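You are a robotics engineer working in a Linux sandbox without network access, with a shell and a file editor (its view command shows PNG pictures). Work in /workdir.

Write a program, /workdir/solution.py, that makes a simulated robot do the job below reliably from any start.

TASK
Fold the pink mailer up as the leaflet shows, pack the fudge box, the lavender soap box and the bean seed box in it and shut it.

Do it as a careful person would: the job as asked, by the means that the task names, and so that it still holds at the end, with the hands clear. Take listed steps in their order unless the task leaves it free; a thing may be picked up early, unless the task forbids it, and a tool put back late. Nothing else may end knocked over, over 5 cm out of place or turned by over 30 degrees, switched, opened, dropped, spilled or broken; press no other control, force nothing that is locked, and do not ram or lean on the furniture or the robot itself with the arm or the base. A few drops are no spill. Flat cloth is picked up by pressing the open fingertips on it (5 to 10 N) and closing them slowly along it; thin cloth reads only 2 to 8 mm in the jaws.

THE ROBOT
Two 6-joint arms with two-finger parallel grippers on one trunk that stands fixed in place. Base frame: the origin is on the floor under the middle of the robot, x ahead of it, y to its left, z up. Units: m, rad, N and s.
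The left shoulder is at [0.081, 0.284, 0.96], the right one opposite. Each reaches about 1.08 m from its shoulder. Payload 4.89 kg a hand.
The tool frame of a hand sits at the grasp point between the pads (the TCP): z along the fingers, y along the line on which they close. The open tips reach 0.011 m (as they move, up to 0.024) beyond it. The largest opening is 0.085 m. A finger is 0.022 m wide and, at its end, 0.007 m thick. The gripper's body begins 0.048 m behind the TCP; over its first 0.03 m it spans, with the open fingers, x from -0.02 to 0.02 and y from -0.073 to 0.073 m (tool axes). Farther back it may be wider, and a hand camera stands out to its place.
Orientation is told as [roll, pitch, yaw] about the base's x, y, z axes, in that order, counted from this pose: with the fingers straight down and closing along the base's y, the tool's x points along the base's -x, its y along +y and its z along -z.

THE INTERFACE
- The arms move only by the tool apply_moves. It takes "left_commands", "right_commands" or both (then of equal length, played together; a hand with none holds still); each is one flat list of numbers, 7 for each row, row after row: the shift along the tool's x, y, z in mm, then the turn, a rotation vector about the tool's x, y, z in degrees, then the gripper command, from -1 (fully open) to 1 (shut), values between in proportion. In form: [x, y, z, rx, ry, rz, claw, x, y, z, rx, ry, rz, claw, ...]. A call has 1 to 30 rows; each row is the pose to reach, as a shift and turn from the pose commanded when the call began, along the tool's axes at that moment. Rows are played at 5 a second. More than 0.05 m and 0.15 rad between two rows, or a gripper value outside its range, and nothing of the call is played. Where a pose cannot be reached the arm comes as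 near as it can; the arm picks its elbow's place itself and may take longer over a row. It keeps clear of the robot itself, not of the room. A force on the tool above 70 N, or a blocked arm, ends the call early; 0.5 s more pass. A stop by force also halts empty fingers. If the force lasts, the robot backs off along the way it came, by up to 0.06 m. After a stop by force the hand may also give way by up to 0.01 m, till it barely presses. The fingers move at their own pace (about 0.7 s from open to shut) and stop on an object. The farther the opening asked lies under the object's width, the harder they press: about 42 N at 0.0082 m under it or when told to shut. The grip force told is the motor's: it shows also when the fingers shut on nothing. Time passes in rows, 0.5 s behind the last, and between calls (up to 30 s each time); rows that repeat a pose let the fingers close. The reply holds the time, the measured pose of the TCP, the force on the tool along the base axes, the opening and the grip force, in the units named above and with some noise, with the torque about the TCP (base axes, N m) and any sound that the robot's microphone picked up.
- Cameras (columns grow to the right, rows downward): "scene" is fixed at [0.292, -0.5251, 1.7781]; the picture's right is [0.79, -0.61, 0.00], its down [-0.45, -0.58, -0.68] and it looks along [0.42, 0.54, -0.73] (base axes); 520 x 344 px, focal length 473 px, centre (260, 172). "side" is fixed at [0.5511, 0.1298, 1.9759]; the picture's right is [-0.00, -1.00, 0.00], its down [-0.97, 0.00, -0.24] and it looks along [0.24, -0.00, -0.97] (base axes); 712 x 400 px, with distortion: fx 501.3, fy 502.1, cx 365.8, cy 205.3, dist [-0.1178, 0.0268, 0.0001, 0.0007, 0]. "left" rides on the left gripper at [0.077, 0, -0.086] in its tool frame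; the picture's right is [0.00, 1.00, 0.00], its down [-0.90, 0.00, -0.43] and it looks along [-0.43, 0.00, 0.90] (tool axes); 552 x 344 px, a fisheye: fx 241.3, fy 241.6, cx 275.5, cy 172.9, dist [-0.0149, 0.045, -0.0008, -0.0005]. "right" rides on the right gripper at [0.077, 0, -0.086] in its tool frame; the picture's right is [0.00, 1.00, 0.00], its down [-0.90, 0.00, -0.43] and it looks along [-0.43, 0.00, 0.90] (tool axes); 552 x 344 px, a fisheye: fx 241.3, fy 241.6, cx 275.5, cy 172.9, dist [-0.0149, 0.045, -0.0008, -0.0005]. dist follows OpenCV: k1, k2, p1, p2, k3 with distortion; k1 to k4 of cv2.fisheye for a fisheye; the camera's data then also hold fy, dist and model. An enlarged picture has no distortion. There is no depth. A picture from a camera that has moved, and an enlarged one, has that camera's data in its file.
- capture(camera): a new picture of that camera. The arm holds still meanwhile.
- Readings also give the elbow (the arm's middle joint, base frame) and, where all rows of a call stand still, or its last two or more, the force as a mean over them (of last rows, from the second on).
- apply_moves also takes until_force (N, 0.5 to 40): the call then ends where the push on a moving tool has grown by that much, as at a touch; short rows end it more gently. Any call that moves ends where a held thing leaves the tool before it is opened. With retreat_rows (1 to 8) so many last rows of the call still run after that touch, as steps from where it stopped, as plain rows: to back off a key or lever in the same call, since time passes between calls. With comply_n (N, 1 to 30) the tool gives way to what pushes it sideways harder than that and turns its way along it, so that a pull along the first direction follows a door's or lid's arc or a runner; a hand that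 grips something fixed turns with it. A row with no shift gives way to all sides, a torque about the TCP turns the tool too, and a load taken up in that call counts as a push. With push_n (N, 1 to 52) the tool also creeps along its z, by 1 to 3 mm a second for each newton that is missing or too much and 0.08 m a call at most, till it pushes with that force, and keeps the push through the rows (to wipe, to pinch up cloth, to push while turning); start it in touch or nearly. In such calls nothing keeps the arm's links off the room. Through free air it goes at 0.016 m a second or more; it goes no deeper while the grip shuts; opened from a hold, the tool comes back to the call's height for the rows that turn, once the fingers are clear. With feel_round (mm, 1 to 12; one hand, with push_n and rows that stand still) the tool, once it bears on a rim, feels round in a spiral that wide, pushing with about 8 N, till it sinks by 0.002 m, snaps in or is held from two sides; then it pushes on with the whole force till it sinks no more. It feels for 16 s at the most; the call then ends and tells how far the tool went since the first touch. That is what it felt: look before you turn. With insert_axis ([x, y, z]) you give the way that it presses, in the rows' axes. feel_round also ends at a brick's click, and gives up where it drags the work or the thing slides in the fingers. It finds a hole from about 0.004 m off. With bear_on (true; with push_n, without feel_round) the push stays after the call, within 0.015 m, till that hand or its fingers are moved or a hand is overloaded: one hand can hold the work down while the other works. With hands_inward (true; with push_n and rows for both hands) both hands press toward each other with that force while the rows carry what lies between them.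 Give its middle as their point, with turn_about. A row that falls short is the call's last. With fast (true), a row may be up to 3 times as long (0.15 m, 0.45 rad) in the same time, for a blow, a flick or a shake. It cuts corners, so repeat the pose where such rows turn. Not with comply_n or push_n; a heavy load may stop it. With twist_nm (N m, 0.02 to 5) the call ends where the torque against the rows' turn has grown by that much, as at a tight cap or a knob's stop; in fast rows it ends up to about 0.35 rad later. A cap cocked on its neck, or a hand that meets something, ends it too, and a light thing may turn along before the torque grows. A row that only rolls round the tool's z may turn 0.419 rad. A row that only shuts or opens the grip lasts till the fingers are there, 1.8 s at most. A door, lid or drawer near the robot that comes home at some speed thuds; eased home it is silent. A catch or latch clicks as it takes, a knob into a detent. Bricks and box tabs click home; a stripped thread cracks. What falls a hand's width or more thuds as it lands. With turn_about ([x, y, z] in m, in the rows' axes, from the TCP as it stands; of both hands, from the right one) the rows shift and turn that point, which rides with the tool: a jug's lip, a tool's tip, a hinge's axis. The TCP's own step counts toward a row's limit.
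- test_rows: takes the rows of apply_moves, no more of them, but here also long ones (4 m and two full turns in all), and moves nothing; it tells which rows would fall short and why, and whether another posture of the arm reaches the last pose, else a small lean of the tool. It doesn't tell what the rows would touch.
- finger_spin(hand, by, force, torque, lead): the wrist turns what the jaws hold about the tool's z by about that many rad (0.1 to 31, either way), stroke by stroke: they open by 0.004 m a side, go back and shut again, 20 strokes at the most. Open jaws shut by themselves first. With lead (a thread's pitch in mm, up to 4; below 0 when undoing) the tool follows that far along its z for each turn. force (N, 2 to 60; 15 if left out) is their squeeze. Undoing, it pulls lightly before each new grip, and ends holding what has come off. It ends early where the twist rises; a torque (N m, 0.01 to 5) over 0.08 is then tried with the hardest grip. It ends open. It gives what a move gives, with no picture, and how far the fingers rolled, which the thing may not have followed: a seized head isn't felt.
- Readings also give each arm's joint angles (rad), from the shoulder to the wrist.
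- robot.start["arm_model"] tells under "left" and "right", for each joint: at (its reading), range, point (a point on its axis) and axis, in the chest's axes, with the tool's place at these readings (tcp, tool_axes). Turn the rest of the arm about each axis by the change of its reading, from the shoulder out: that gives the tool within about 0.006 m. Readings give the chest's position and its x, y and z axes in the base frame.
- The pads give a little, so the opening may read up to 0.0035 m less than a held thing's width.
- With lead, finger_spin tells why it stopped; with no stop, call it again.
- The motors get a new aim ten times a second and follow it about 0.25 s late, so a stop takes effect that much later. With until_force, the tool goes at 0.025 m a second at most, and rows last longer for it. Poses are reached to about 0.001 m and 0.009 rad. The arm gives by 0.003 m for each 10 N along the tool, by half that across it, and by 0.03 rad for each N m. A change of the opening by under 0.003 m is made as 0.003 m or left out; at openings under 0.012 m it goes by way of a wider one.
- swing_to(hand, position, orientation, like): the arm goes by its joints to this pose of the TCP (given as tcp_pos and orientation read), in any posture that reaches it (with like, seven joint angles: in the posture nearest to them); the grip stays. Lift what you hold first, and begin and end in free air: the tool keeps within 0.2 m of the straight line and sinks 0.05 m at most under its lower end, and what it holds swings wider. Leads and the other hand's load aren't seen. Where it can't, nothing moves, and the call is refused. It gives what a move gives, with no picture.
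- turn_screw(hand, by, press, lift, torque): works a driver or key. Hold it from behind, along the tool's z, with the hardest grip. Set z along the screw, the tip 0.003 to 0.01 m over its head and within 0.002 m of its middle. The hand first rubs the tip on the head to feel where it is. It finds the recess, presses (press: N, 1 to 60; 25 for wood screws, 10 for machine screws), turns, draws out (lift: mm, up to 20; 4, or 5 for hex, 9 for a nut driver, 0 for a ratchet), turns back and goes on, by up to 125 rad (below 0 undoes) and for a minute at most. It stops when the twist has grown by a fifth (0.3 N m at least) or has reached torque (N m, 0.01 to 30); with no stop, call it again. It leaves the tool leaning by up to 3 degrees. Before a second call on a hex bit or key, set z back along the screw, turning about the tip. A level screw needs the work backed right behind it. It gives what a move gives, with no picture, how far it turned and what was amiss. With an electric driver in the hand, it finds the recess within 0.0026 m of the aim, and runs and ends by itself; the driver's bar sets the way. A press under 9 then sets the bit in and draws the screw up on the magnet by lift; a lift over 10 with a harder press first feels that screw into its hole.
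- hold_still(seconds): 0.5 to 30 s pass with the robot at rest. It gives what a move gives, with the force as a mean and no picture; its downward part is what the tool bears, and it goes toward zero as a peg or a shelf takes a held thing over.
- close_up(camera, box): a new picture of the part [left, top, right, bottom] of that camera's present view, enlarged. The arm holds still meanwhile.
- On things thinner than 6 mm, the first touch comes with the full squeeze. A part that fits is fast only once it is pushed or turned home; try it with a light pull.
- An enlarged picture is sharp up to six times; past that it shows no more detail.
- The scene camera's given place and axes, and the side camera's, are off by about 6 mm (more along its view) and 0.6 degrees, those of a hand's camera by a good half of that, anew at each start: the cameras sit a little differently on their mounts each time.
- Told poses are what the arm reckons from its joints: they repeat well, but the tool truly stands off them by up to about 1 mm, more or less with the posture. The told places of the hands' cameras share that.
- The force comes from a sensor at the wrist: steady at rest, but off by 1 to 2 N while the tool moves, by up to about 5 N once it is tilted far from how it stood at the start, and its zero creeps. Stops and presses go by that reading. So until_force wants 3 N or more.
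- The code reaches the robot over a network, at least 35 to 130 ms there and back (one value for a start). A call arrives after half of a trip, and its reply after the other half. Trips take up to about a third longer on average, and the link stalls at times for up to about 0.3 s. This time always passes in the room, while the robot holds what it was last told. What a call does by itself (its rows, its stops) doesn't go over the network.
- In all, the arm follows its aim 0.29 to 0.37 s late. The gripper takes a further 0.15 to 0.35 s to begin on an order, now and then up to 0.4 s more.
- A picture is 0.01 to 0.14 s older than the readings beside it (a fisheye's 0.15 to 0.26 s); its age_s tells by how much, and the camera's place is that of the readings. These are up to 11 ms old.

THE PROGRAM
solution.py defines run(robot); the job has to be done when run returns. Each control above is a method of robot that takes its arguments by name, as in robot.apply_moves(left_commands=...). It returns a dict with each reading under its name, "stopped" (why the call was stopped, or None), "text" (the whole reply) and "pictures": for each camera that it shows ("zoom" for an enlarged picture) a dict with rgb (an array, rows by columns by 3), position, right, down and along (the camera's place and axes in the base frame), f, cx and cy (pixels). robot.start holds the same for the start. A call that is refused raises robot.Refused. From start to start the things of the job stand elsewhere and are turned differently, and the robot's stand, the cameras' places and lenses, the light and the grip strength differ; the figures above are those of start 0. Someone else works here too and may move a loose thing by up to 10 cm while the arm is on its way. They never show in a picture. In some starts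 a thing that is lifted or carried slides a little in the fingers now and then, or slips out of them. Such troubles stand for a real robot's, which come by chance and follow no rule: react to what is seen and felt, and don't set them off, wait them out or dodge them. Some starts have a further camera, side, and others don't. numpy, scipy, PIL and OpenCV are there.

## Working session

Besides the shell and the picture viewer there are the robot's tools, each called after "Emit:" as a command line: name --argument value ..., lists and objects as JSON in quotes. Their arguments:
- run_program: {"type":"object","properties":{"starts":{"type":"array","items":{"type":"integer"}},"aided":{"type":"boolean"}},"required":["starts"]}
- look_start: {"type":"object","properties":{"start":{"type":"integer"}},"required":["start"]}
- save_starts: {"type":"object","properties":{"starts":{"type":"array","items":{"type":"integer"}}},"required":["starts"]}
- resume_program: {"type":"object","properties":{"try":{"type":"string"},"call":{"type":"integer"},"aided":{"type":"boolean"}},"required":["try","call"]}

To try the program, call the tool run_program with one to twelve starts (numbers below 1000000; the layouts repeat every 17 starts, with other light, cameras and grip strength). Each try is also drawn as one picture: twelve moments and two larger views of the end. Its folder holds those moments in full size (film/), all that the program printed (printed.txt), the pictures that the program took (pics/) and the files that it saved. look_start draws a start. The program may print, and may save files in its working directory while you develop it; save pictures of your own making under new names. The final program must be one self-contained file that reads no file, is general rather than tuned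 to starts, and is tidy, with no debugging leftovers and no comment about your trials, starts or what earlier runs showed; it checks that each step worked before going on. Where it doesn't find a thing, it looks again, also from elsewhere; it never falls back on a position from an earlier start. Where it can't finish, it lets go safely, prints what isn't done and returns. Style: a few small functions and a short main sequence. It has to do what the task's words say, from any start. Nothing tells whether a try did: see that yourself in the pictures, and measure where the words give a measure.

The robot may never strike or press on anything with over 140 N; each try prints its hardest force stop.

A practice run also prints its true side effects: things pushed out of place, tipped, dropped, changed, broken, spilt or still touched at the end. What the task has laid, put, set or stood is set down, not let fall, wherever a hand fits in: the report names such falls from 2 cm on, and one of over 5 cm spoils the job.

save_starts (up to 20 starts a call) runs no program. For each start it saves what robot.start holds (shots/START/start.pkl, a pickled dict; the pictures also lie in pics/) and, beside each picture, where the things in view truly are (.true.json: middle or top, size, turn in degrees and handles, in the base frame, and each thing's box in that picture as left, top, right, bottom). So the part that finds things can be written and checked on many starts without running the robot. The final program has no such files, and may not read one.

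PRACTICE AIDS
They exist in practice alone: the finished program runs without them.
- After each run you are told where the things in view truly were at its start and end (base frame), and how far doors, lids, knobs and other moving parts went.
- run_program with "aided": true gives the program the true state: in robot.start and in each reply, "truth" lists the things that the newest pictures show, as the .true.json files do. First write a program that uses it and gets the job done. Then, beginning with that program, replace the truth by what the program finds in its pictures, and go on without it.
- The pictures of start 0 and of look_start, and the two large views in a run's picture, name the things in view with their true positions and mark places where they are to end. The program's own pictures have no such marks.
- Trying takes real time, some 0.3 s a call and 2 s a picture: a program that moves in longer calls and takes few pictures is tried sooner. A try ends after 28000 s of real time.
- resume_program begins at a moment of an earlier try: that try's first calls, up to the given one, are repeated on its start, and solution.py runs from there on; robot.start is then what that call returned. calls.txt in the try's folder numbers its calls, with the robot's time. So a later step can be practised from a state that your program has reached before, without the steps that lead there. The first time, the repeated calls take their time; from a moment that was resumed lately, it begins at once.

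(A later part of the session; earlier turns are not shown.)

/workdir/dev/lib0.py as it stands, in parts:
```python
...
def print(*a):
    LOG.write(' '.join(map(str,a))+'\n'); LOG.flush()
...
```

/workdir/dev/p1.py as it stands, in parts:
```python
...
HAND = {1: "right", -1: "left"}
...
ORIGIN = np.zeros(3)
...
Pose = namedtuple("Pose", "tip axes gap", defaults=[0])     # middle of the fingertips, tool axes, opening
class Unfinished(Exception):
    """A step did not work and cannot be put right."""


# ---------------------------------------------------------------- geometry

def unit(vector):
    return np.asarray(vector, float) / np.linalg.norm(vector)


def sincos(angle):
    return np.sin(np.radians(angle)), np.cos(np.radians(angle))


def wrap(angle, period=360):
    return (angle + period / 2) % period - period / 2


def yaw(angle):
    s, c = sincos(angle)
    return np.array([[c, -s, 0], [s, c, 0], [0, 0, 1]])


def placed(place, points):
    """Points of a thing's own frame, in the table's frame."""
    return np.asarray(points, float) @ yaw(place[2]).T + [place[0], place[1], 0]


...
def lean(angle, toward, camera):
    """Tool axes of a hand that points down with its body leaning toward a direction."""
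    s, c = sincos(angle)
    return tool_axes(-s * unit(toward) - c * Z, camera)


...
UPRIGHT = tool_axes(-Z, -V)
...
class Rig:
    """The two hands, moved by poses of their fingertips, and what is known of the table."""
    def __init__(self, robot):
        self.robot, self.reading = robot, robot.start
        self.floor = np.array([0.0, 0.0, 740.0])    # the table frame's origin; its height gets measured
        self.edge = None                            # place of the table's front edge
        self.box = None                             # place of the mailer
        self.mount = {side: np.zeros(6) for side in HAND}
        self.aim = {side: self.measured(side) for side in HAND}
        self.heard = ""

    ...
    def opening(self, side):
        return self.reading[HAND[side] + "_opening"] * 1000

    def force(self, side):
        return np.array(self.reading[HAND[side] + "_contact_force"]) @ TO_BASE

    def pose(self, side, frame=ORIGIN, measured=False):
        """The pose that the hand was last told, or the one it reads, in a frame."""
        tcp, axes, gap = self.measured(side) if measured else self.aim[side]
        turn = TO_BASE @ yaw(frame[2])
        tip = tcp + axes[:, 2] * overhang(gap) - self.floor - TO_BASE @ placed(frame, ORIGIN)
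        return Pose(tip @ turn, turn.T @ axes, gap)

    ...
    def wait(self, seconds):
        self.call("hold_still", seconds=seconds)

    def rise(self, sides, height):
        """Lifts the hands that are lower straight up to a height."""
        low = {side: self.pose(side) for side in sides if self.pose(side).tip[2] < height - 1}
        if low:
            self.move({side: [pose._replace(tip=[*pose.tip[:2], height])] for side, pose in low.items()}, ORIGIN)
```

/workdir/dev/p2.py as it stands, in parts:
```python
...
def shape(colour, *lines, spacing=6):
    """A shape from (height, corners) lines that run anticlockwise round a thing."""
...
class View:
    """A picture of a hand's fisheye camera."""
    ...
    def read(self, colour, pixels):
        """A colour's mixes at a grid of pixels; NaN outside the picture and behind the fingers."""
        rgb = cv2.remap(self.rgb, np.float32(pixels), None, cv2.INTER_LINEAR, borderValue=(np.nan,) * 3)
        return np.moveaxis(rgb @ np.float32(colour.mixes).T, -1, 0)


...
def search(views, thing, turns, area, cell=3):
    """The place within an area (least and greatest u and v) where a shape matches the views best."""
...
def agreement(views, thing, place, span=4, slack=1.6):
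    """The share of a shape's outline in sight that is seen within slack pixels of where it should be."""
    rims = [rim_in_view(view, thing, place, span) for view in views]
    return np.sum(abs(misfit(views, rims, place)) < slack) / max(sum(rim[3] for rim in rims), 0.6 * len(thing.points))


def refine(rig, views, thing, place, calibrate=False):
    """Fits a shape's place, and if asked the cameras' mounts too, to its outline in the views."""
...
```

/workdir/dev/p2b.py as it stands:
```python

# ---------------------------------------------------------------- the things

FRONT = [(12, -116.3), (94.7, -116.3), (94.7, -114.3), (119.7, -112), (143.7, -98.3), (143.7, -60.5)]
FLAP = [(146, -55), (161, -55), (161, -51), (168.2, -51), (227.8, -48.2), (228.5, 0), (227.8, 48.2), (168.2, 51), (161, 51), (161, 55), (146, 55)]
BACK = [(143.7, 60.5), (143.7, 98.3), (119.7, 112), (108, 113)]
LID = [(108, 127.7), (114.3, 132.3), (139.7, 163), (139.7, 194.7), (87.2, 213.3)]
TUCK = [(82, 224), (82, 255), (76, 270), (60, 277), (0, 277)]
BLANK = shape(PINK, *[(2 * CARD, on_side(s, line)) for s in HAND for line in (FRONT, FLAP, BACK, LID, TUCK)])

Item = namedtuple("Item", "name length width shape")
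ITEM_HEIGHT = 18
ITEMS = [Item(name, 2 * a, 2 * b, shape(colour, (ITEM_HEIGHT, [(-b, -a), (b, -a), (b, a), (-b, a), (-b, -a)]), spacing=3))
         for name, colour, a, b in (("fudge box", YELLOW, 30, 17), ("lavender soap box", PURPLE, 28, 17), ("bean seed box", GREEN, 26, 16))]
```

```bash
cd /workdir/dev; python3 - <<'E'
s=open('p1.py').read()
s=s.replace("self.edge = None                            # place of the table's front edge","self.edge = None                            # v of the table's front edge")
s=s.replace("""        self.box = None                             # place of the mailer
""","""        self.box = None                             # place of the mailer
        self.items = {}                             # places of the small boxes, by name
""")
open('p1.py','w').write(s)
E
cat > p2c.py <<'E'


# ---------------------------------------------------------------- finding things

TABLE = ((-600, 540), (600, 1120))      # where things are looked for
SURVEY = [(170, 800, 18, 0, 560), (70, 780, 20, 65, 520), (170, 760, 12, -15, 400), (360, 820, 18, 15, 440)]    # u, v, tilt, roll, distance
SEEN = 0.55                             # share of an outline that has to be found


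def gaze(point, axes, distance):
    """The pose from which a hand's camera sees a point well clear of the shut fingers."""
    return Pose(point - axes @ [77 - 0.17 * distance, 0, distance - 112], axes)


def look(rig, poses, frame):
    rig.move({side: [pose] for side, pose in poses.items()}, frame)
    rig.wait(0.5)
    return [View(rig, side, rig.robot.capture(camera=HAND[side])["pictures"][HAND[side]]) for side in poses]


def look_from(rig, u, v, tilt, roll, distance, frame=ORIGIN, sides=HAND):
    """Pictures of (u, v) with the right hand and of its mirror image with the left."""
    return look(rig, {s: gaze(np.array([s * u, v, 0]), yaw(s * roll) @ lean(tilt, -V, -V), distance) for s in sides}, frame)


def spot(rig, views, thing, turns, area):
    """The place of a shape in the views, or None."""
    place = refine(rig, views, thing, search(views, thing, turns, area))
    return place if agreement(views, thing, place) > SEEN else None


def survey(rig, thing, name, turns, views=()):
    """Finds a shape anywhere on the table, looking from one place after another."""
    place = spot(rig, views, thing, turns, TABLE) if views else None
    for stand in SURVEY:
        if place is None:
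            rig.rise(HAND, 260)
            place = spot(rig, look_from(rig, *stand), thing, turns, TABLE)
    if place is None:
        raise Unfinished(f"the {name} is not to be seen")
    return place


def find_everything(rig):
    """Finds the blank and the small boxes, and sets the cameras' mounts right by the blank's outline."""
    rig.rise(HAND, 260)
    views = [view for stand in SURVEY[2::-1] for view in look_from(rig, *stand)]
    rig.box = refine(rig, views, BLANK, survey(rig, BLANK, "mailer", range(0, 360, 4), views[-2:]), calibrate=True)
    rig.items = {item.name: survey(rig, item.shape, item.name, range(0, 180, 10), views[-2:]) for item in ITEMS}


def find_item(rig, item):
    """Takes a close look at a small box where it was last seen, or wherever it is now; gives the hand that looked."""
    for _ in range(3):
        place = rig.items[item.name]
        side = 1 if place[0] > rig.box[0] else -1
        rig.rise([side], 110)
        views = look(rig, {side: gaze(ITEM_HEIGHT * Z, lean(22, -V, -V), 230)}, (*place[:2], 0))
        found = spot(rig, views, item.shape, range(0, 180, 10), (place[:2] - 45, place[:2] + 45))
        rig.items[item.name] = survey(rig, item.shape, item.name, range(0, 180, 10)) if found is None else found
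        if found is not None:
            return side
    raise Unfinished(f"the {item.name} is not to be seen from close by")
E
cat > p3.py <<'E'


# ---------------------------------------------------------------- the table and the small boxes

SHOULDER = np.array([420, 60])          # the right arm's upright axis
REACH = 905                             # how far from it the wrist may go
SIDE_SPOTS = np.array([(u, v) for u in range(280, 461, 20) for v in range(690, 931, 20)])

Grip = namedtuple("Grip", "side frame tilt width")      # the jaws close along the frame's U


def in_reach(side, point):
    return np.linalg.norm(point[:2] - SHOULDER * [side, 1]) < REACH


def room(spots, points):
    return cdist(np.atleast_2d(spots)[:, :2], np.array(points)[:, :2]).min(axis=1)


def rims(rig, but=None):
    """Points on the outlines of the small boxes."""
    return np.vstack([placed(rig.items[item.name], item.shape.points) for item in ITEMS if item is not but])


def feel(rig, side, start, end, frame=ORIGIN):
    """Feels along a line with the shut fingers; gives where their tip met something, or None."""
    start = np.array(start, float)
    rig.go(side, [Pose(start + 70 * Z, UPRIGHT), Pose(start, UPRIGHT)], frame=frame)
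    missed = rig.go(side, [Pose(end, UPRIGHT)], frame=frame, step=4, until_force=4)
    tip = rig.pose(side, frame, measured=True).tip
    rig.go(side, [Pose(start, UPRIGHT), Pose(start + 110 * Z, UPRIGHT)], frame=frame)
    return None if missed else tip


def feel_table(rig):
    """Measures the height of the table top and the place of its front edge, away from all things."""
    things = np.vstack([placed(rig.box, BLANK.points), rig.box, rims(rig)])
    tops = []
    for side in HAND:
        spots = SIDE_SPOTS * [side, 1]
        u, v = spots[np.argmax(room(spots, things) - 0.2 * spots[:, 1])]
        tops.append(feel(rig, side, (u, v, 30), (u, v, -40)))
    u = max(range(-440, -200, 40), key=lambda u: room((u, 560), things))
    edge = feel(rig, -1, (u, 500, -12), (u, 690, -12))
    require(all(tip is not None for tip in (*tops, edge)), "the table was not felt")
    rig.floor[2] += np.mean(tops, axis=0)[2] + 0.3
    rig.edge = edge[1] + 11


def choose_grip(rig, side, item):
    """The grip on a small box that has room for the fingers and leans least; across its width if that will do."""
    place = rig.items[item.name]
    bearing = np.degrees(np.arctan2(side * SHOULDER[0] - place[0], place[1] - SHOULDER[1]))
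    grips = []
    for quarter, width in enumerate((item.width, item.length)):
        frame = (*place[:2], bearing + wrap(place[2] + 90 * quarter - bearing, 180))
        cramped = room(placed(frame, np.outer([-1, 1], U) * (width / 2 + 12)), rims(rig, item)).min() < 13
        grips += [((cramped, tilt + quarter), Grip(side, frame, tilt, width)) for tilt in range(0, 40, 4)
                  if in_reach(side, placed(frame, -260 * sincos(tilt)[0] * V))]
    require(grips, f"the {item.name} is out of reach")
    return min(grips)[1]


def holding(grip, place, height, gap):
    """The pose, in the table's frame, of a grip on a small box whose bottom is at a height."""
    axes = yaw(place[2]) @ lean(grip.tilt, -V, -V)
    return Pose(placed(place, (height + 5 + 9 * sincos(grip.tilt)[0]) * Z), axes, grip.width + gap)


def carry(rig, grip, route, height, bottom):
    """Takes a small box up to a height, through the places of a route, and sets it down at the last.
    Tells whether it got there in the fingers."""
    def go(place, z, gap, rows=1, **options):
        return rig.go(grip.side, [holding(grip, place, z, gap)] * rows, frame=ORIGIN, **options)

    def held():
        return abs(rig.opening(grip.side) - grip.width + 1.5) < 4.5

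    go(grip.frame, 70, 14)
    go(grip.frame, 22, 14)
    done = go(grip.frame, 0, 14, step=6, until_force=7) and go(grip.frame, 0, -10, rows=5) and held()
    if done:
        way = [holding(grip, place, height, -10) for place in (grip.frame, *route)]
        done = rig.go(grip.side, way, frame=ORIGIN, step=25, turn=6, carrying=True) and held()
        if done:
            go(route[-1], bottom, -10, step=6, until_force=6)
        rig.go(grip.side, [rig.pose(grip.side)._replace(gap=grip.width + 8)] * 4, frame=ORIGIN)
    rig.rise([grip.side], 110)
    return done


def make_room(rig, item, swept):
    """Moves a small box aside if it lies near the swept points or cannot be taken upright across its width.
    Gives the grip that takes it from where it then lies."""
    for _ in range(5):
        grip = choose_grip(rig, find_item(rig, item), item)
        if grip.tilt == 0 and grip.width == item.width and room(grip.frame, swept) > 100:
            return grip
        spots = np.array([spot for spot in SIDE_SPOTS * [grip.side, 1] if in_reach(grip.side, spot + [0, 30])])
        free = np.minimum(room(spots, swept) - 115, room(spots, rims(rig, item)) - 70)
        goal = (*spots[np.argmax(10 * np.minimum(free, 0) - room(spots, [grip.frame]))], grip.frame[2])
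        if carry(rig, grip, [goal], 24, 0):
            rig.items[item.name] = np.array(goal)
    raise Unfinished(f"the {item.name} could not be moved out of the way")


# ---------------------------------------------------------------- bringing the blank to the table's edge

def notch(side, u, v, *normals):
    """A corner cut into the blank's outline: its point and the ways that its two edges face."""
    return np.array([side * u, v, 0]), np.array([unit([side * a, b, 0]) for a, b in normals])


FRONT_NOTCH, BACK_NOTCH, WING_NOTCH, TUCK_NOTCH = [
    {s: notch(s, *corner) for s in HAND} for corner in
    [(143.7, -55, (1, 0), (0, -1)), (143.7, 55, (1, 0), (0, 1)), (105.1, 121, (0.5, 0.87), (0.77, -0.64)), (86.8, 213.3, (1, 0), (0.33, 0.94))]]
CAGES = [(FRONT_NOTCH[s], far[-s]) for far in (BACK_NOTCH, TUCK_NOTCH) for s in HAND] + [(WING_NOTCH[1], WING_NOTCH[-1])]
MIDDLE = -15        # u of the place where the mailer is folded
OVER_EDGE = 28      # how far behind the table's edge the middle of its base then lies
DEPTH = 385         # how far behind the edge the blank may be swung, short of the leaflet


def fingers_in(notches, place, play):
    """Where two upright fingers stand in two notches of the blank, by side."""
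    tips = []
    for corner, normals in notches:
        normals = placed((0, 0, place[2]), normals)[:, :2]
        tips.append(placed(place, corner) + [*np.linalg.solve(normals, abs(normals) @ [6.5, 11] + play), 0.4])
    return dict(zip((-1, 1), sorted(tips, key=lambda tip: tip[0])))


def swing_route(rig):
    """Places that take the blank to the middle of the table and turn it square."""
    def station(turn):
        outline = placed((0, 0, turn), BLANK.points)
        return np.array([MIDDLE + 50 * sincos(turn)[0], rig.edge + DEPTH - outline[:, 1].max(), turn])

    first = station(rig.box[2])
    corner = [rig.box[0], first[1], first[2]]
    turns = np.linspace(first[2], 0, int(abs(first[2]) / 3) + 2)
    return [*np.linspace(rig.box, corner, 5), *np.linspace(corner, first, 5)[1:-1], *map(station, turns)]


def cage_range(rig, notches, route):
    """How many places of a route two fingers in a pair of notches can take the blank through."""
    for count, place in enumerate(route):
        tips = fingers_in(notches, place, 4)
        if tips[1][0] - tips[-1][0] < 150 or not all(in_reach(s, tips[s] - 12 * V) and tips[s][1] > rig.edge - 4 for s in HAND):
            return count
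    return len(route)


def slide(rig, notches, route, play):
    """Sets two fingers down in notches of the blank and takes it along a route between them."""
    def move(places, play, height=0, **options):
        return rig.move({s: [Pose(fingers_in(notches, place, play)[s] + height * Z, UPRIGHT) for place in places] for s in HAND},
                        ORIGIN, **options)

    move(route[:1], 5, 110)
    move(route[:1], 5, 24)
    if move(route[:1], 5, step=6, until_force=6):
        move([route[0], *route], play, step=14)
        move(route[-1:], 5)
    rig.rise(HAND, 110)


def bring_to_edge(rig):
    """Turns the blank square and pushes it until its front hangs over the table's edge."""
    goal = np.array([MIDDLE, rig.edge + OVER_EDGE, 0])
    for _ in range(12):
        off = rig.box - goal
        if abs(off[0]) < 30 and abs(off[1]) < 3 and abs(off[2]) < 1:
            return
        if abs(off[0]) < 25 and 0 < off[1] < 120 and abs(off[2]) < 6:
            notches, route, play = (BACK_NOTCH[1], BACK_NOTCH[-1]), [rig.box, goal + off[0] * U], [1.5, 0]
        else:
            route, play = swing_route(rig), 1.5
            notches = max(CAGES, key=lambda notches: cage_range(rig, notches, route))
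            route = route[:cage_range(rig, notches, route)]
            require(route, "the mailer is out of reach")
        slide(rig, notches, route, np.array(play))
        rig.box = route[-1]
        find_mailer(rig, BLANK)
    raise Unfinished("the mailer could not be brought to the table's edge")
E
python3 - <<'E'
s=open('/workdir/dev/p1.py').read()
s=s.replace('''    """A step did not work and cannot be put right."""

''','''    """A step did not work and cannot be put right."""


def require(condition, trouble):
    if not condition:
        raise Unfinished(trouble)

''')
open('/workdir/dev/p1.py','w').write(s)
E
cat > /tmp/plan.py <<'E'
import sys; sys.path.insert(0,'/workdir/dev')
import numpy as np
ns={}; [exec(open(f'/workdir/dev/{f}.py').read(),ns) for f in('p1','p2','p2b','p2c','p3')]; globals().update({k:v for k,v in ns.items() if k[0]!='_'})
np.set_printoptions(precision=0,suppress=True,linewidth=200)
class R: pass
for edge in (570,620):
    r=R(); r.edge=edge; print(edge)
    for k,c in enumerate(CAGES):
        row=''
        for t in range(-180,180,3):
            r.box=np.array([0,0,t]); p=swing_route(r)[8]; row+='#' if cage_range(r,c,[p]) else '.'
        print(k,row)
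E
python3 /tmp/plan.py
```

```text
570
0 #############################...........................#################################..........................#####
1 #####...........................#################################...........................############################
2 ###############################..........................######################################....................#####
3 #####.....................####################################............................##############################
4 ##################...........................##############################............................#################
620
0 ..######################................................################################................................
1 ................................#################################...............................#######################.
2 ..#############################................................#########################................................
3 ...............................##########################.................................#############################.
4 ##################................................####################.................................#################
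```

```bash
cd /tmp; cat >> plan.py <<'E'
r.edge=620
for t in (-105,-96,-90,-84,-75,75,84,90,96,105):
    r.box=np.array([0,0,t]); p=swing_route(r)[8]; out=f'{t} {p}'
    for c in CAGES[2:4]:
        T=fingers_in(c,p,4); out+=f' | {T[-1][:2]} {T[1][:2]} r={[int(np.linalg.norm(T[s][:2]-SHOULDER*[s,1])) for s in (-1,1)]}'
    print(out)
E
python3 plan.py | tail -10
```

```text
-105 [ -63.  773. -105.] | [-171.  636.] [175. 816.] r=[627, 794] | [-88. 945.] [126. 616.] r=[945, 628]
-96 [-65. 774. -96.] | [-148.  622.] [166. 852.] r=[624, 832] | [-114.  939.] [147. 648.] r=[930, 648]
-90 [-65. 777. -90.] | [-130.  618.] [158. 878.] r=[628, 859] | [-130.  935.] [158. 675.] r=[921, 668]
-84 [-65. 774. -84.] | [-114.  608.] [147. 899.] r=[627, 882] | [-148.  925.] [166. 695.] r=[907, 683]
-75 [-63. 773. -75.] | [-88. 601.] [126. 931.] r=[634, 918] | [-171.  910.] [175. 730.] r=[885, 713]
75 [ 33. 773.  75.] | [-205.  730.] [141. 910.] r=[703, 894] | [-156.  931.] [ 58. 601.] r=[909, 651]
84 [ 35. 774.  84.] | [-196.  695.] [118. 925.] r=[673, 916] | [-177.  899.] [ 84. 608.] r=[873, 642]
90 [ 35. 777.  90.] | [-188.  675.] [100. 935.] r=[657, 931] | [-188.  878.] [100. 618.] r=[850, 642]
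96 [ 35. 774.  96.] | [-177.  648.] [ 84. 939.] r=[636, 940] | [-196.  852.] [118. 622.] r=[823, 638]
105 [ 33. 773. 105.] | [-156.  616.] [ 58. 945.] r=[614, 956] | [-205.  816.] [141. 636.] r=[785, 640]
```

```bash
cd /workdir/dev; python3 - <<'E'
s=open('p3.py').read()
old=s[s.index('def cage_range'):s.index('def slide')]
new='''def cage_range(rig, notches, route):
    """How many places of a route two fingers in a pair of notches can take the blank through: they have to
    stay apart and in reach, and must not run up against the table's edge."""
    stands = [fingers_in(notches, place, 4) for place in route]
    for count, (last, tips) in enumerate(zip(stands[:1] + stands, stands)):
        if tips[1][0] - tips[-1][0] < 150 or any(
                not in_reach(s, tips[s] - 10 * V) or last[s][1] < rig.edge - 4 < tips[s][1] for s in HAND):
            return count
    return len(route)


'''
s=s.replace(old,new); open('p3.py','w').write(s)
s=open('p2c.py').read()
s=s.replace('''def find_item(''','''def find_mailer(rig, thing):
    """Measures the mailer's place from both sides, where it was last known to be or wherever it is now."""
    for _ in range(3):
        rig.rise(HAND, 200)
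        views = look_from(rig, 140, 10, 12, 30, 380, (*rig.box[:2], 0))
        found = spot(rig, views, thing, rig.box[2] + np.arange(-8, 9, 2), (rig.box[:2] - 20, rig.box[:2] + 20))
        rig.box = survey(rig, thing, "mailer", range(0, 360, 4)) if found is None else found
        if found is not None:
            return views
    raise Unfinished("the mailer is not to be seen from close by")


def find_item(''')
open('p2c.py','w').write(s)
E
cat > dbg.py <<'E'


# ======== development only
import sys, time, json
np.set_printoptions(precision=1, suppress=True, linewidth=250)
LOG = open("log.txt", "w"); TRUE = {}; COUNT = [0]; T0 = time.time(); QUIET = [False]
def log(*a): LOG.write(" ".join(map(str, a)) + "\n"); LOG.flush()
def true_place(name):
    t = TRUE[name]; return np.array([-t["centre"][1] * 1000, t["centre"][0] * 1000, wrap(t["yaw"] + (90 if name == "pink mailer" else 0))])
def learn(r):
    for t in r.get("truth", []): TRUE[t["name"]] = t
def where():
    f = sys._getframe(2); names = []
    while f:
        n = f.f_code.co_name
        if n == "run": break
        if n not in ("call", "play", "move", "go", "wait", "<listcomp>", "<dictcomp>", "<genexpr>", "<lambda>", "wrapped"): names.append(f"{n}:{f.f_lineno}" if not names else n)
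        f = f.f_back
    return "<".join(names[:2])
class Counted:
    def __init__(s, robot): s._r = robot; s.start = robot.start; s.Refused = robot.Refused; learn(robot.start)
    def __getattr__(s, n):
        def f(**k):
            r = getattr(s._r, n)(**k); COUNT[0] += 1; learn(r)
            if n == "capture": log(f"#{COUNT[0]} pic {k['camera']} " + json.dumps({m: true_place(m).round(1).tolist() for m in TRUE if m in ("pink mailer", "fudge box", "lavender soap box", "bean seed box")}))
            return r
        return f
_init, _call = Rig.__init__, Rig.call
def init(s, robot): _init(s, Counted(robot))
def call(s, control, **k):
    stop = _call(s, control, **k); r = s.reading; fr = ORIGIN if s.box is None else s.box
    t = f"#{COUNT[0]} {where()} t={r['time']:.0f}"
    for side in (-1, 1):
        if HAND[side] + "_commands" in k or np.linalg.norm(s.force(side)) > 4:
            t += f" | {HAND[side][0]} {s.pose(side, fr, True).tip} F{s.force(side)}" + (f" op{s.opening(side):.1f}" if s.opening(side) > 0.3 else "")
    if stop: t += " STOP " + stop[11:90]
    t += " ".join([""] + re.findall(r"heard:.*", r["text"]))
    if "pink mailer" in TRUE and s.box is not None:
        t += f" | box{true_place('pink mailer') - s.box} " + " ".join("".join(w[0] for w in x["name"].split()[2:]).upper() + f"={x['now']:.0f}" for x in TRUE.values() if "moves" in x and "mailer" in x["name"] and abs(x["now"]) > 1.5)
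    log(t); return stop
Rig.__init__, Rig.call = init, call
_spot = spot
def spot(rig, views, thing, turns, area):
    place = refine(rig, views, thing, search(views, thing, turns, area)); a = agreement(views, thing, place)
    name = ([i.name for i in ITEMS if i.shape is thing] + ["pink mailer"])[0]; e = ""
    if name in TRUE: e = place - true_place(name); e[2] = wrap(e[2], 360 if name == "pink mailer" else 180)
    log(f"   SEE {where()} {name} {place} agree {a:.2f} err {e}")
    return place if a > SEEN else None
E
cat > e21.py <<'E'
def run(robot):
    rig = Rig(robot)
    try:
        find_everything(rig); log("MOUNT", rig.mount, rig.box - true_place("pink mailer"))
        feel_table(rig); log("TABLE", rig.floor, rig.edge)
        swept = np.vstack([placed(p, BLANK.points[::3]) for p in swing_route(rig) + [(MIDDLE, rig.edge + OVER_EDGE, 0)]])
        for item in ITEMS:
            if room(rig.items[item.name], swept) < 110 or not in_reach(np.sign(rig.items[item.name][0]), rig.items[item.name]): make_room(rig, item, swept)
        bring_to_edge(rig); log("DONE", rig.box)
        for st in ((140, 10, 12, 75, 380), (140, 40, 12, -10, 380)): look_from(rig, *st, (*rig.box[:2], 0))
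    except Unfinished as e: log("UNFINISHED", e); print(e)
E
./mk p1.py p2.py p2b.py p2c.py p3.py dbg.py e21.py
cat > /tmp/plan2.py <<'E'
exec(open('/tmp/plan.py').read().split('for edge')[0])
rng=np.random.default_rng(0); import collections
for edge in (570,595,620):
    legs=collections.Counter(); bad=[]
    for k in range(300):
        r=R(); r.edge=edge; r.box=np.array([rng.uniform(-200,200),edge+rng.uniform(90,240),rng.uniform(-180,180)]); b0=r.box.copy()
        for n in range(10):
            off=r.box-[MIDDLE,edge+28,0]
            if abs(off[0])<25 and 0<off[1]<120 and abs(off[2])<6: break
            route=swing_route(r); c=max(CAGES,key=lambda c:cage_range(r,c,route)); route=route[:cage_range(r,c,route)]
            if not route: n=99; break
            r.box=route[-1]+rng.normal(0,2,3)+[0,0,3*np.sign(r.box[2])]
        legs[n]+=1
        if n>5: bad.append(b0)
    print(edge,sorted(legs.items()),bad[:10])
E
python3 /tmp/plan2.py
```

```text
570 [(1, 143), (2, 133), (3, 17), (4, 4), (5, 1), (99, 2)] [array([112., 790., -66.]), array([161., 781., -64.])]
595 [(0, 1), (1, 121), (2, 108), (3, 52), (4, 8), (99, 10)] [array([-78., 800.,  66.]), array([131., 801., -70.]), array([ 59., 810., -59.]), array([133., 826.,  80.]), array([ 88., 827.,  80.]), array([-120.,  833.,  -75.]), array([-168.,  821.,   48.]), array([ 18., 829.,  72.]), array([108., 804., -65.]), array([104., 811., -72.])]
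620 [(0, 2), (1, 109), (2, 110), (3, 48), (4, 9), (5, 1), (6, 1), (7, 1), (99, 19)] [array([ 47., 828., -79.]), array([-153.,  844.,  -76.]), array([137., 859., -40.]), array([130., 827.,  88.]), array([126., 753., -61.]), array([ 94., 836., -73.]), array([-116.,  851.,  -97.]), array([-198.,  835.,   79.]), array([152., 792., -53.]), array([149., 731., -57.])]
```

Emit:
run_program --starts '[3,13]' --aided true

```text
start 3: the program ran to its end; ended at 116 s after 73 calls; force stops 0; side effects: none; picture: runs/032_start3/film.png
truly, at the start (base frame, m): pink mailer middle [0.796, 0.007, 0.741], turned 83.0 degrees; fudge box middle [0.794, 0.326, 0.749], turned -117.0 degrees; pink mailer inside top [0.792, 0.008, 0.743], turned 83.0 degrees; lavender soap box middle [0.971, -0.239, 0.749], turned -95.0 degrees; bean seed box middle [0.724, -0.289, 0.749], turned 96.0 degrees; pink mailer left inner wall middle [0.774, -0.191, 0.741], turned to 0.0 degrees (shut 90.0, open 0.0); pink mailer left back ear middle [0.699, -0.101, 0.741], turned to 0.0 degrees (shut 90.0, open 0.0); pink mailer left wall top middle [0.778, -0.157, 0.741], turned to 0.0 degrees (shut 90.0, open 0.0); pink mailer left lid wing middle [0.615, -0.083, 0.741], turned to 0.0 degrees (shut 90.0, open 0.0); pink mailer left outer wall middle [0.782, -0.122, 0.741], turned to -0.0 degrees (shut 90.0, open 0.0); pink mailer right lid wing middle [0.64, 0.136, 0.741], turned to 0.0 degrees (shut 90.0, open 0.0); pink mailer tuck flap middle [0.548, 0.036, 0.741], turned to -0.0 degrees (shut 90.0, open 0.0); pink mailer lid middle [0.628, 0.027, 0.741], turned to -0.0 degrees (shut 90.0, open 0.0); pink mailer left front ear middle [0.867, -0.12, 0.741], turned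 to -0.0 degrees (shut 90.0, open 0.0); pink mailer right back ear middle [0.726, 0.135, 0.741], turned to 0.0 degrees (shut 90.0, open 0.0); pink mailer back wall middle [0.711, 0.017, 0.741], turned to -0.0 degrees (shut 90.0, open 0.0)
truly, at the end (base frame, m): pink mailer middle [0.822, -0.037, 0.742], turned 42.0 degrees; fudge box middle [0.791, 0.382, 0.749], turned -117.0 degrees; pink mailer inside top [0.819, -0.034, 0.743], turned 42.0 degrees; lavender soap box middle [0.931, -0.34, 0.749], turned -95.0 degrees; bean seed box middle [0.69, -0.341, 0.749], turned 96.0 degrees; pink mailer right outer wall middle [0.918, 0.05, 0.742], turned to -0.0 degrees (shut 90.0, open 0.0); pink mailer right wall top middle [0.944, 0.073, 0.742], turned to 0.4 degrees (shut 90.0, open 0.0); pink mailer right back ear middle [0.853, 0.105, 0.742], turned to 0.1 degrees (shut 90.0, open 0.0); pink mailer right inner wall middle [0.969, 0.096, 0.742], turned to 0.0 degrees (shut 90.0, open 0.0); pink mailer left inner wall middle [0.674, -0.171, 0.742], turned to 0.1 degrees (shut 90.0, open 0.0); pink mailer left wall top middle [0.7, -0.148, 0.742], turned to -0.1 degrees (shut 90.0, open 0.0); pink mailer left outer wall middle [0.725, -0.125, 0.742], turned to 0.0 degrees (shut 90.0, open 0.0); pink mailer left back ear middle [0.677, -0.055, 0.742], turned to 0.0 degrees (shut 90.0, open 0.0); pink mailer right front ear middle [0.966, -0.02, 0.742], turned to 0.0 degrees (shut 90.0, open 0.0); pink mailer right lid wing middle [0.79, 0.162, 0.742], turned to 0.1 degrees (shut 90.0, open 0.0); pink mailer back wall middle [0.764, 0.026, 0.742], turned to 0.0 degrees (shut 90.0, open 0.0)
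truly, parts that move: pink mailer left inner wall turns from 90 (shut) to 0 (open) degrees: 0 at the start, 0 to 0.1 on the way, 0.1 at the end; pink mailer left back ear turns from 90 (shut) to 0 (open) degrees: 0 at the start, 0 to 0 on the way, 0 at the end; pink mailer left wall top turns from 90 (shut) to 0 (open) degrees: 0 at the start, -0.1 to 0 on the way, -0.1 at the end; pink mailer left lid wing turns from 90 (shut) to 0 (open) degrees: 0 at the start, 0 to 0 on the way, 0 at the end; pink mailer left outer wall turns from 90 (shut) to 0 (open) degrees: -0 at the start, -0 to -0 on the way, 0 at the end; pink mailer right lid wing turns from 90 (shut) to 0 (open) degrees: 0 at the start, 0 to 0.1 on the way, 0.1 at the end; pink mailer tuck flap turns from 90 (shut) to 0 (open) degrees: -0 at the start, -0 to -0 on the way, -0 at the end; pink mailer lid turns from 90 (shut) to 0 (open) degrees: -0 at the start, -0 to -0 on the way, -0 at the end
the right hand cannot reach where it has to go

start 13: the program ran to its end; ended at 91 s after 56 calls; force stops 0; side effects: none; picture: runs/032_start13/film.png
truly, at the start (base frame, m): pink mailer middle [0.799, -0.073, 0.741], turned 41.0 degrees; fudge box middle [0.736, 0.404, 0.749], turned 42.0 degrees; pink mailer inside top [0.797, -0.07, 0.743], turned 41.0 degrees; lavender soap box middle [0.765, -0.294, 0.749], turned -21.0 degrees; bean seed box middle [0.985, -0.315, 0.749], turned 162.0 degrees; pink mailer right lid wing middle [0.771, 0.127, 0.741], turned to 0.0 degrees (shut 90.0, open 0.0); pink mailer tuck flap middle [0.635, 0.115, 0.741], turned to -0.0 degrees (shut 90.0, open 0.0); pink mailer left inner wall middle [0.65, -0.204, 0.741], turned to 0.0 degrees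 (shut 90.0, open 0.0); pink mailer left front ear middle [0.766, -0.215, 0.741], turned to -0.0 degrees (shut 90.0, open 0.0); pink mailer left wall top middle [0.675, -0.182, 0.741], turned to -0.0 degrees (shut 90.0, open 0.0); pink mailer left outer wall middle [0.702, -0.159, 0.741], turned to -0.0 degrees (shut 90.0, open 0.0); pink mailer lid middle [0.688, 0.054, 0.741], turned to -0.0 degrees (shut 90.0, open 0.0); pink mailer right back ear middle [0.833, 0.068, 0.741], turned to 0.0 degrees (shut 90.0, open 0.0); pink mailer left back ear middle [0.655, -0.088, 0.741], turned to 0.0 degrees (shut 90.0, open 0.0); pink mailer back wall middle [0.743, -0.009, 0.741], turned to -0.0 degrees (shut 90.0, open 0.0); pink mailer front wall middle [0.856, -0.137, 0.741], turned to 0.0 degrees (shut 90.0, open 0.0)
truly, at the end (base frame, m): pink mailer middle [0.758, -0.005, 0.742], turned 24.0 degrees; fudge box middle [0.736, 0.404, 0.749], turned 42.0 degrees; pink mailer inside top [0.756, -0.001, 0.743], turned 24.0 degrees; lavender soap box middle [0.772, -0.36, 0.749], turned -22.0 degrees; bean seed box middle [0.932, -0.339, 0.749], turned 162.0 degrees; pink mailer right inner wall middle [0.939, 0.078, 0.742], turned to 0.0 degrees (shut 90.0, open 0.0); pink mailer left wall top middle [0.608, -0.073, 0.741], turned to 0.2 degrees (shut 90.0, open 0.0); pink mailer left outer wall middle [0.639, -0.058, 0.742], turned to -0.5 degrees (shut 90.0, open 0.0); pink mailer left inner wall middle [0.576, -0.087, 0.741], turned to -0.0 degrees (shut 90.0, open 0.0); pink mailer right wall top middle [0.908, 0.063, 0.742], turned to 0.0 degrees (shut 90.0, open 0.0); pink mailer right back ear middle [0.831, 0.121, 0.742], turned to 0.1 degrees (shut 90.0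, open 0.0); pink mailer left back ear middle [0.615, 0.023, 0.742], turned to 0.0 degrees (shut 90.0, open 0.0); pink mailer right outer wall middle [0.876, 0.049, 0.742], turned to 0.1 degrees (shut 90.0, open 0.0); pink mailer left front ear middle [0.684, -0.13, 0.742], turned to 0.0 degrees (shut 90.0, open 0.0); pink mailer right lid wing middle [0.788, 0.195, 0.742], turned to 0.2 degrees (shut 90.0, open 0.0); pink mailer left lid wing middle [0.587, 0.104, 0.742], turned to 0.0 degrees (shut 90.0, open 0.0)
truly, parts that move: pink mailer right lid wing turns from 90 (shut) to 0 (open) degrees: 0 at the start, 0 to 0.2 on the way, 0.2 at the end; pink mailer tuck flap turns from 90 (shut) to 0 (open) degrees: -0 at the start, -0 to -0 on the way, -0 at the end; pink mailer left inner wall turns from 90 (shut) to 0 (open) degrees: 0 at the start, 0 to 0 on the way, -0 at the end; pink mailer left front ear turns from 90 (shut) to 0 (open) degrees: -0 at the start, -0 to -0 on the way, 0 at the end; pink mailer left wall top turns from 90 (shut) to 0 (open) degrees: -0 at the start, -0 to 0.2 on the way, 0.2 at the end; pink mailer left outer wall turns from 90 (shut) to 0 (open) degrees: -0 at the start, -2.1 to -0 on the way, -0.5 at the end; pink mailer lid turns from 90 (shut) to 0 (open) degrees: -0 at the start, -0 to -0 on the way, -0 at the end; pink mailer right back ear turns from 90 (shut) to 0 (open) degrees: 0 at the start, 0 to 0.1 on the way, 0.1 at the end
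the right hand cannot reach where it has to go
```

```bash
cd /workdir; for s in 3 13; do grep -vE ' pic ' runs/032_start$s/log.txt | grep -E 'SEE|MOUNT|TABLE|slide|move|UNF' | sed -E 's/\[ +/[/g; s/  +/ /g' | cut -c1-200; done
```

```text
 SEE survey:368<find_everything pink mailer [-1.4 796.4 173.4] agree 0.97 err [5.6 0.4 0.4]
 SEE survey:368<find_everything fudge box [-325.8 792.9 63.8] agree 0.95 err [0.2 -1.1 0.8]
 SEE survey:368<find_everything lavender soap box [237.8 971.8 85.1] agree 0.99 err [-1.2 0.8 0.1]
 SEE survey:368<find_everything bean seed box [288.7 726.8 95.6] agree 1.00 err [-0.3 2.8 -0.4]
MOUNT {1: array([-5.5, -0.1, -1. , -0.5, 0.3, -0.4]), -1: array([-0.8, 0.9, -2.7, 0.3, 0.3, -0.1])} [-0. 0.5 0.9]
TABLE [0. 0. 740.2] 619.8999031330061
 SEE find_item:405<make_room fudge box [-324.6 793.4 63.3] agree 1.00 err [1.4 -0.6 0.3]
 SEE find_item:405<make_room fudge box [-380. 790.4 64. ] agree 1.00 err [2. -0.6 1. ]
 SEE find_item:405<make_room lavender soap box [238.3 970.9 85.3] agree 1.00 err [-0.7 -0.1 0.3]
 SEE find_item:405<make_room lavender soap box [339.5 931.1 85.9] agree 1.00 err [-0.5 0.1 0.9]
 SEE find_item:405<make_room bean seed box [288.1 723.8 96.9] agree 0.96 err [-0.9 -0.2 0.9]
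 SEE find_item:405<make_room bean seed box [340.2 689.9 96.9] agree 1.00 err [-0.8 -0.1 0.9]
#66 slide:570<bring_to_edge t=100 | l [156.2 70.8 110. ] F[-1.5 0. -0.6] | r [-156. -70.4 111.1] F[0.6 -0.4 -0.1] | box[0. -0.5 -0.9] 
#67 slide:571<bring_to_edge t=101 | l [156. 70.3 24. ] F[-0.7 0. -0.1] | r [-155.7 -71. 25.2] F[0.1 -0.4 -0.7] | box[0. -0.5 -0.9] 
#68 slide:572<bring_to_edge t=102 | l [156.7 70.2 -0.6] F[-1. -0.1 0.3] | r [-156.1 -71.1 1.4] F[-0.1 -0.5 -0.1] | box[0. -0.5 -0.9] 
#69 slide:573<bring_to_edge t=109 | l [126. -73.9 2.5] F[-3.5 -1. 6.7] | r [-190.6 4.2 2.9] F[1.1 1.4 4.7] | box[30. 41.5 -27.9] 
#70 slide:573<bring_to_edge t=113 | l [82.6 -100.2 2.4] F[0. -2.1 6.5] | r [-167.3 134.8 2.9] F[2. 3.1 6.7] | box[44. 25.5 -41.9] 
#71 slide:574<bring_to_edge t=113 | l [86.1 -101.6 2.4] F[3.4 -1.1 6.1] | r [-169.3 136.8 2.9] F[-3.2 2.4 7.4] | box[44. 25.5 -41.9] 
#72 rise:188<slide t=115 | l [87.5 -102.1 108.6] F[-0.7 0.7 -1. ] | r [-171. 137.5 109.6] F[-0.5 -0.3 -0.6] | box[44. 25.5 -41.9] 
UNFINISHED the right hand cannot reach where it has to go
 SEE survey:368<find_everything pink mailer [70.3 795.4 131.5] agree 0.94 err [-2.7 -3.6 0.5]
 SEE survey:368<find_everything fudge box [-404.3 736.8 41.3] agree 0.99 err [-0.3 0.8 -0.7]
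 SEE survey:368<find_everything lavender soap box [293.3 763.4 159.3] agree 1.00 err [-0.7 -1.6 0.3]
 SEE survey:368<find_everything bean seed box [316.3 982.3 159.3] agree 1.00 err [1.3 -2.7 -2.7]
MOUNT {1: array([-1.4, 4.3, -7.6, -0.3, -0.2, 0.4]), -1: array([3. , -4. , -3.6, 0.1, -0.4, 0.2])} [0.2 -0.6 0. ]
TABLE [0. 0. 740.2] 620.0514697975185
 SEE find_item:405<make_room lavender soap box [293.3 763.4 158.2] agree 1.00 err [-0.7 -1.6 -0.8]
 SEE find_item:405<make_room lavender soap box [359.3 770.4 158.2] agree 1.00 err [-0.7 -1.6 0.2]
 SEE find_item:405<make_room bean seed box [314.5 983.4 161.4] agree 1.00 err [-0.5 -1.6 -0.6]
 SEE find_item:405<make_room bean seed box [339. 930.1 161.2] agree 1.00 err [-0. -1.9 -0.8]
#50 slide:570<bring_to_edge t=78 | l [105.5 224.4 110.4] F[-0.6 0.2 0. ] | r [-159.8 -71. 109.3] F[-0.3 -0.1 0.3] | box[-0.2 0.6 -0. ] 
#51 slide:571<bring_to_edge t=80 | l [105.1 223. 24.6] F[-0.3 -0.4 -0.6] | r [-161.2 -72.5 24.3] F[-0.5 0.5 0.4] | box[-0.2 0.6 -0. ] 
#52 slide:572<bring_to_edge t=82 | l [104.7 223.2 0.7] F[-0.4 -0.6 0.6] | r [-161.3 -73.1 1. ] F[-0.1 -0.4 0.7] | box[-0.2 0.6 -0. ] 
#53 slide:573<bring_to_edge t=88 | l [248.4 85.4 -0.3] F[-0.3 0.8 0.1] | r [-133.2 140.8 2.2] F[2.4 0.3 7. ] | box[-70.2 -36.4 -16. ] 
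#54 slide:574<bring_to_edge t=89 | l [253. 84.3 -0. ] F[0.3 -0.5 0.7] | r [-136.9 142.6 2. ] F[-1.2 2.1 5.2] | box[-69.2 -40.4 -17. ] LOW=-2
#55 rise:188<slide t=90 | l [253.3 84.5 108.8] F[-0.3 -1.3 -0.5] | r [-138.7 141.6 110.1] F[-0.2 0.2 0. ] | box[-68.2 -40.4 -17. ] 
UNFINISHED the right hand cannot reach where it has to go
```

```bash
cd /workdir/dev; python3 - <<'E'
s=open('p1.py').read()
old=s[s.index('    def rise('):]
new='''    def rise(self, sides, height):
        """Lifts the hands that are lower to a height; far out, they come nearer on the way."""
        ways = {}
        for side in sides:
            (u, v, z), axes, gap = self.pose(side)
            if z < height - 1:
                ways[side] = [Pose([u, v, min(height, z + 60)], axes, gap), Pose([u, min(v, 1000 - height), height], axes, gap)]
        if ways:
            self.move(ways, ORIGIN)
'''
open('p1.py','w').write(s.replace(old,new))
E
cat > e22.py <<'E'
def run(robot):
    rig = Rig(robot); rig.edge = 620; rig.floor[2] = 740.2; rig.box = true_place("pink mailer")
    try:
        route = swing_route(rig); notches = max(CAGES, key=lambda n: cage_range(rig, n, route)); route = route[:cage_range(rig, notches, route)]
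        def move(places, play, height=0, **options):
            rig.move({s: [Pose(fingers_in(notches, place, play)[s] + height * Z, UPRIGHT) for place in places] for s in HAND}, ORIGIN, **options)
            rig.box = places[-1]
            log("   ERR", *[rig.pose(s, measured=True).tip - rig.pose(s).tip for s in (-1, 1)], *[rig.force(s) for s in (-1, 1)], true_place("pink mailer") - rig.box, rig.box)
        move(route[:1], 5, 110); move(route[:1], 5, 24); move(route[:1], 5, -2, step=6)
        for k in range(0, len(route), 2): move(route[k:k + 2], 2.5, -2, step=8)
    except Unfinished as e: log("UNFINISHED", e); print(e)
E
./mk p1.py p2.py p2b.py p2c.py p3.py dbg.py e22.py
```

```text
(no output)
```

Emit:
resume_program --try "032_start13" --call 49 --aided true

```text
start 13: the program ran to its end; ended at 100 s after 17 calls; force stops 0; side effects: gift mailer left front ear is still touched; gift mailer right dust is still touched; gift mailer left side is still touched; picture: runs/033_start13/film.png
truly, at the start (base frame, m): pink mailer middle [0.799, -0.073, 0.741], turned 41.0 degrees; fudge box middle [0.736, 0.404, 0.749], turned 42.0 degrees; pink mailer inside top [0.797, -0.07, 0.743], turned 41.0 degrees; lavender soap box middle [0.765, -0.294, 0.749], turned -21.0 degrees; bean seed box middle [0.985, -0.315, 0.749], turned 162.0 degrees; pink mailer right lid wing middle [0.771, 0.127, 0.741], turned to 0.0 degrees (shut 90.0, open 0.0); pink mailer tuck flap middle [0.635, 0.115, 0.741], turned to -0.0 degrees (shut 90.0, open 0.0); pink mailer left inner wall middle [0.65, -0.204, 0.741], turned to 0.0 degrees (shut 90.0, open 0.0); pink mailer left front ear middle [0.766, -0.215, 0.741], turned to -0.0 degrees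 (shut 90.0, open 0.0); pink mailer left wall top middle [0.675, -0.182, 0.741], turned to -0.0 degrees (shut 90.0, open 0.0); pink mailer left outer wall middle [0.702, -0.159, 0.741], turned to -0.0 degrees (shut 90.0, open 0.0); pink mailer lid middle [0.688, 0.054, 0.741], turned to -0.0 degrees (shut 90.0, open 0.0); pink mailer right back ear middle [0.833, 0.068, 0.741], turned to 0.0 degrees (shut 90.0, open 0.0); pink mailer left back ear middle [0.655, -0.088, 0.741], turned to 0.0 degrees (shut 90.0, open 0.0); pink mailer back wall middle [0.743, -0.009, 0.741], turned to -0.0 degrees (shut 90.0, open 0.0); pink mailer front wall middle [0.856, -0.137, 0.741], turned to 0.0 degrees (shut 90.0, open 0.0)
truly, at the end (base frame, m): pink mailer middle [0.77, -0.03, 0.743], turned -14.0 degrees; fudge box middle [0.736, 0.404, 0.749], turned 42.0 degrees; pink mailer inside top [0.771, -0.026, 0.744], turned -14.0 degrees; lavender soap box middle [0.772, -0.36, 0.749], turned -22.0 degrees; bean seed box middle [0.932, -0.339, 0.749], turned 162.0 degrees; pink mailer left front ear middle [0.634, -0.084, 0.744], turned to 1.1 degrees (shut 90.0, open 0.0); pink mailer right lid wing middle [0.917, 0.108, 0.742], turned to 0.5 degrees (shut 90.0, open 0.0); pink mailer left wall top middle [0.61, 0.009, 0.743], turned to -0.0 degrees (shut 90.0, open 0.0); pink mailer left outer wall middle [0.644, 0.001, 0.743], turned to -1.3 degrees (shut 90.0, open 0.0); pink mailer left inner wall middle [0.577, 0.017, 0.742], turned to 0.0 degrees (shut 90.0, open 0.0); pink mailer tuck flap middle [0.83, 0.212, 0.742], turned to 0.1 degrees (shut 90.0, open 0.0); pink mailer lid middle [0.81, 0.134, 0.743], turned to 0.0 degrees (shut 90.0, open 0.0); pink mailer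 right back ear middle [0.905, 0.023, 0.742], turned to 0.2 degrees (shut 90.0, open 0.0); pink mailer left back ear middle [0.675, 0.08, 0.744], turned to 0.0 degrees (shut 90.0, open 0.0); pink mailer front wall middle [0.749, -0.113, 0.743], turned to 0.1 degrees (shut 90.0, open 0.0); pink mailer back wall middle [0.79, 0.053, 0.743], turned to -0.3 degrees (shut 90.0, open 0.0)
truly, parts that move: pink mailer right lid wing turns from 90 (shut) to 0 (open) degrees: 0 at the start, 0 to 0.5 on the way, 0.5 at the end; pink mailer tuck flap turns from 90 (shut) to 0 (open) degrees: -0 at the start, -0 to 0.1 on the way, 0.1 at the end; pink mailer left inner wall turns from 90 (shut) to 0 (open) degrees: 0 at the start, 0 to 0 on the way, 0 at the end; pink mailer left front ear turns from 90 (shut) to 0 (open) degrees: -0 at the start, -0 to 1.1 on the way, 1.1 at the end; pink mailer left wall top turns from 90 (shut) to 0 (open) degrees: -0 at the start, -0 to -0 on the way, -0 at the end; pink mailer left outer wall turns from 90 (shut) to 0 (open) degrees: -0 at the start, -1.5 to -0 on the way, -1.3 at the end; pink mailer lid turns from 90 (shut) to 0 (open) degrees: -0 at the start, -0 to -0 on the way, 0 at the end; pink mailer right back ear turns from 90 (shut) to 0 (open) degrees: 0 at the start, 0 to 0.2 on the way, 0.2 at the end
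```

```bash
cd /workdir; grep -E 'ERR|UNF' runs/033_start13/log.txt | sed -E 's/\[ +/[/g; s/  +/ /g' | cut -c1-200
```

```text
 ERR [0.3 -0.2 0.6] [1.1 -0.3 -1. ] [-0.2 -0.8 -0.4] [-0.2 -0.1 0.1] [0. 0. 0.] [73. 799. 131.]
 ERR [0.3 0.2 0.8] [1.1 0.1 -0.9] [0. 0. 0.7] [0. -0.3 0.4] [0. 0. 0.] [73. 799. 131.]
 ERR [0.3 -0.1 1.1] [1. 0.3 1.5] [-0.4 0.9 1.9] [-0.4 -1.2 5. ] [0. 0. 0.] [73. 799. 131.]
 ERR [0.3 -0.3 1.3] [1.9 0.3 1.6] [-1.5 -0.8 2.3] [2.5 -2.4 5.7] [0. -1.1 0. ] [73. 800.1 131. ]
 ERR [0.3 -0.2 1.1] [1.3 -0.5 1.5] [0.3 -1.4 2.1] [1.1 -3.4 5.5] [0. -2.3 0. ] [73. 802.3 131. ]
 ERR [1.2 -0.3 1.1] [1.7 0.2 1.4] [2.4 -0.3 3.1] [2.8 -0.2 4.9] [3.6 -0.4 1. ] [60.4 803.4 131. ]
 ERR [0.3 -0.4 1.1] [1.9 0.2 1.4] [1.3 -0.3 3.4] [3.4 -0.8 6.1] [5.7 3.6 -1. ] [35.3 803.4 131. ]
 ERR [-0.2 -0.2 1. ] [0.7 0.9 1.5] [-0.5 -2.4 3.3] [0.3 3.2 4.6] [2.6 7.3 -0. ] [24.4 797.7 128. ]
 ERR [-0. -0.4 1.3] [1.9 1. 1.6] [-0.2 -1.1 4.1] [0.5 3.3 5. ] [-2.4 8.1 1.9] [27.4 787.9 122.1]
 ERR [-0.1 -0.5 1.1] [1.5 0.8 1.4] [-1.1 -3.6 4.1] [1.8 2.8 5.7] [-0.9 5.5 1.9] [29.9 780.5 116.1]
 ERR [0. -0.4 1.1] [2. 0.6 1.4] [-1.7 -1.8 3.6] [3.5 3.4 7.3] [0.1 3.5 2.8] [31.9 775.5 110.2]
 ERR [-0.2 -0.6 1.3] [2.5 1. 1.2] [-1.2 -1.3 3. ] [4.4 2.8 8.6] [-0.5 2. 2.8] [33.5 773. 104.2]
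 ERR [0.4 -0.3 1.3] [2.9 0.8 1.5] [0.5 -0.1 2.5] [4.1 3. 8.6] [0.5 -2. 2.8] [34.5 773. 98.2]
 ERR [-0.3 -0.9 1.2] [3.1 -0.1 1.4] [-1.2 -1.5 2.5] [6.4 0.1 9.2] [-1. -4.5 2.7] [35. 775.5 92.3]
 ERR [0.5 -0.5 1.1] [3.4 0.4 1.4] [-2.5 -0.9 3.1] [4.7 1.4 8.5] [-0.9 -3.7 2.7] [34.9 774.7 86.3]
 ERR [0.2 -0.3 1.3] [2.3 -0.9 -1.6] [-0.1 1.1 0.7] [0.5 -0.4 1.5] [-1.3 -4.8 2.6] [34.3 772.8 80.4]
 ERR [-0.3 0.1 1.2] [0.2 -0.2 -0. ] [-1.4 0.1 2.6] [0.8 -1.2 0.2] [-3.2 -3.4 1.6] [33.2 773.4 74.4]
```

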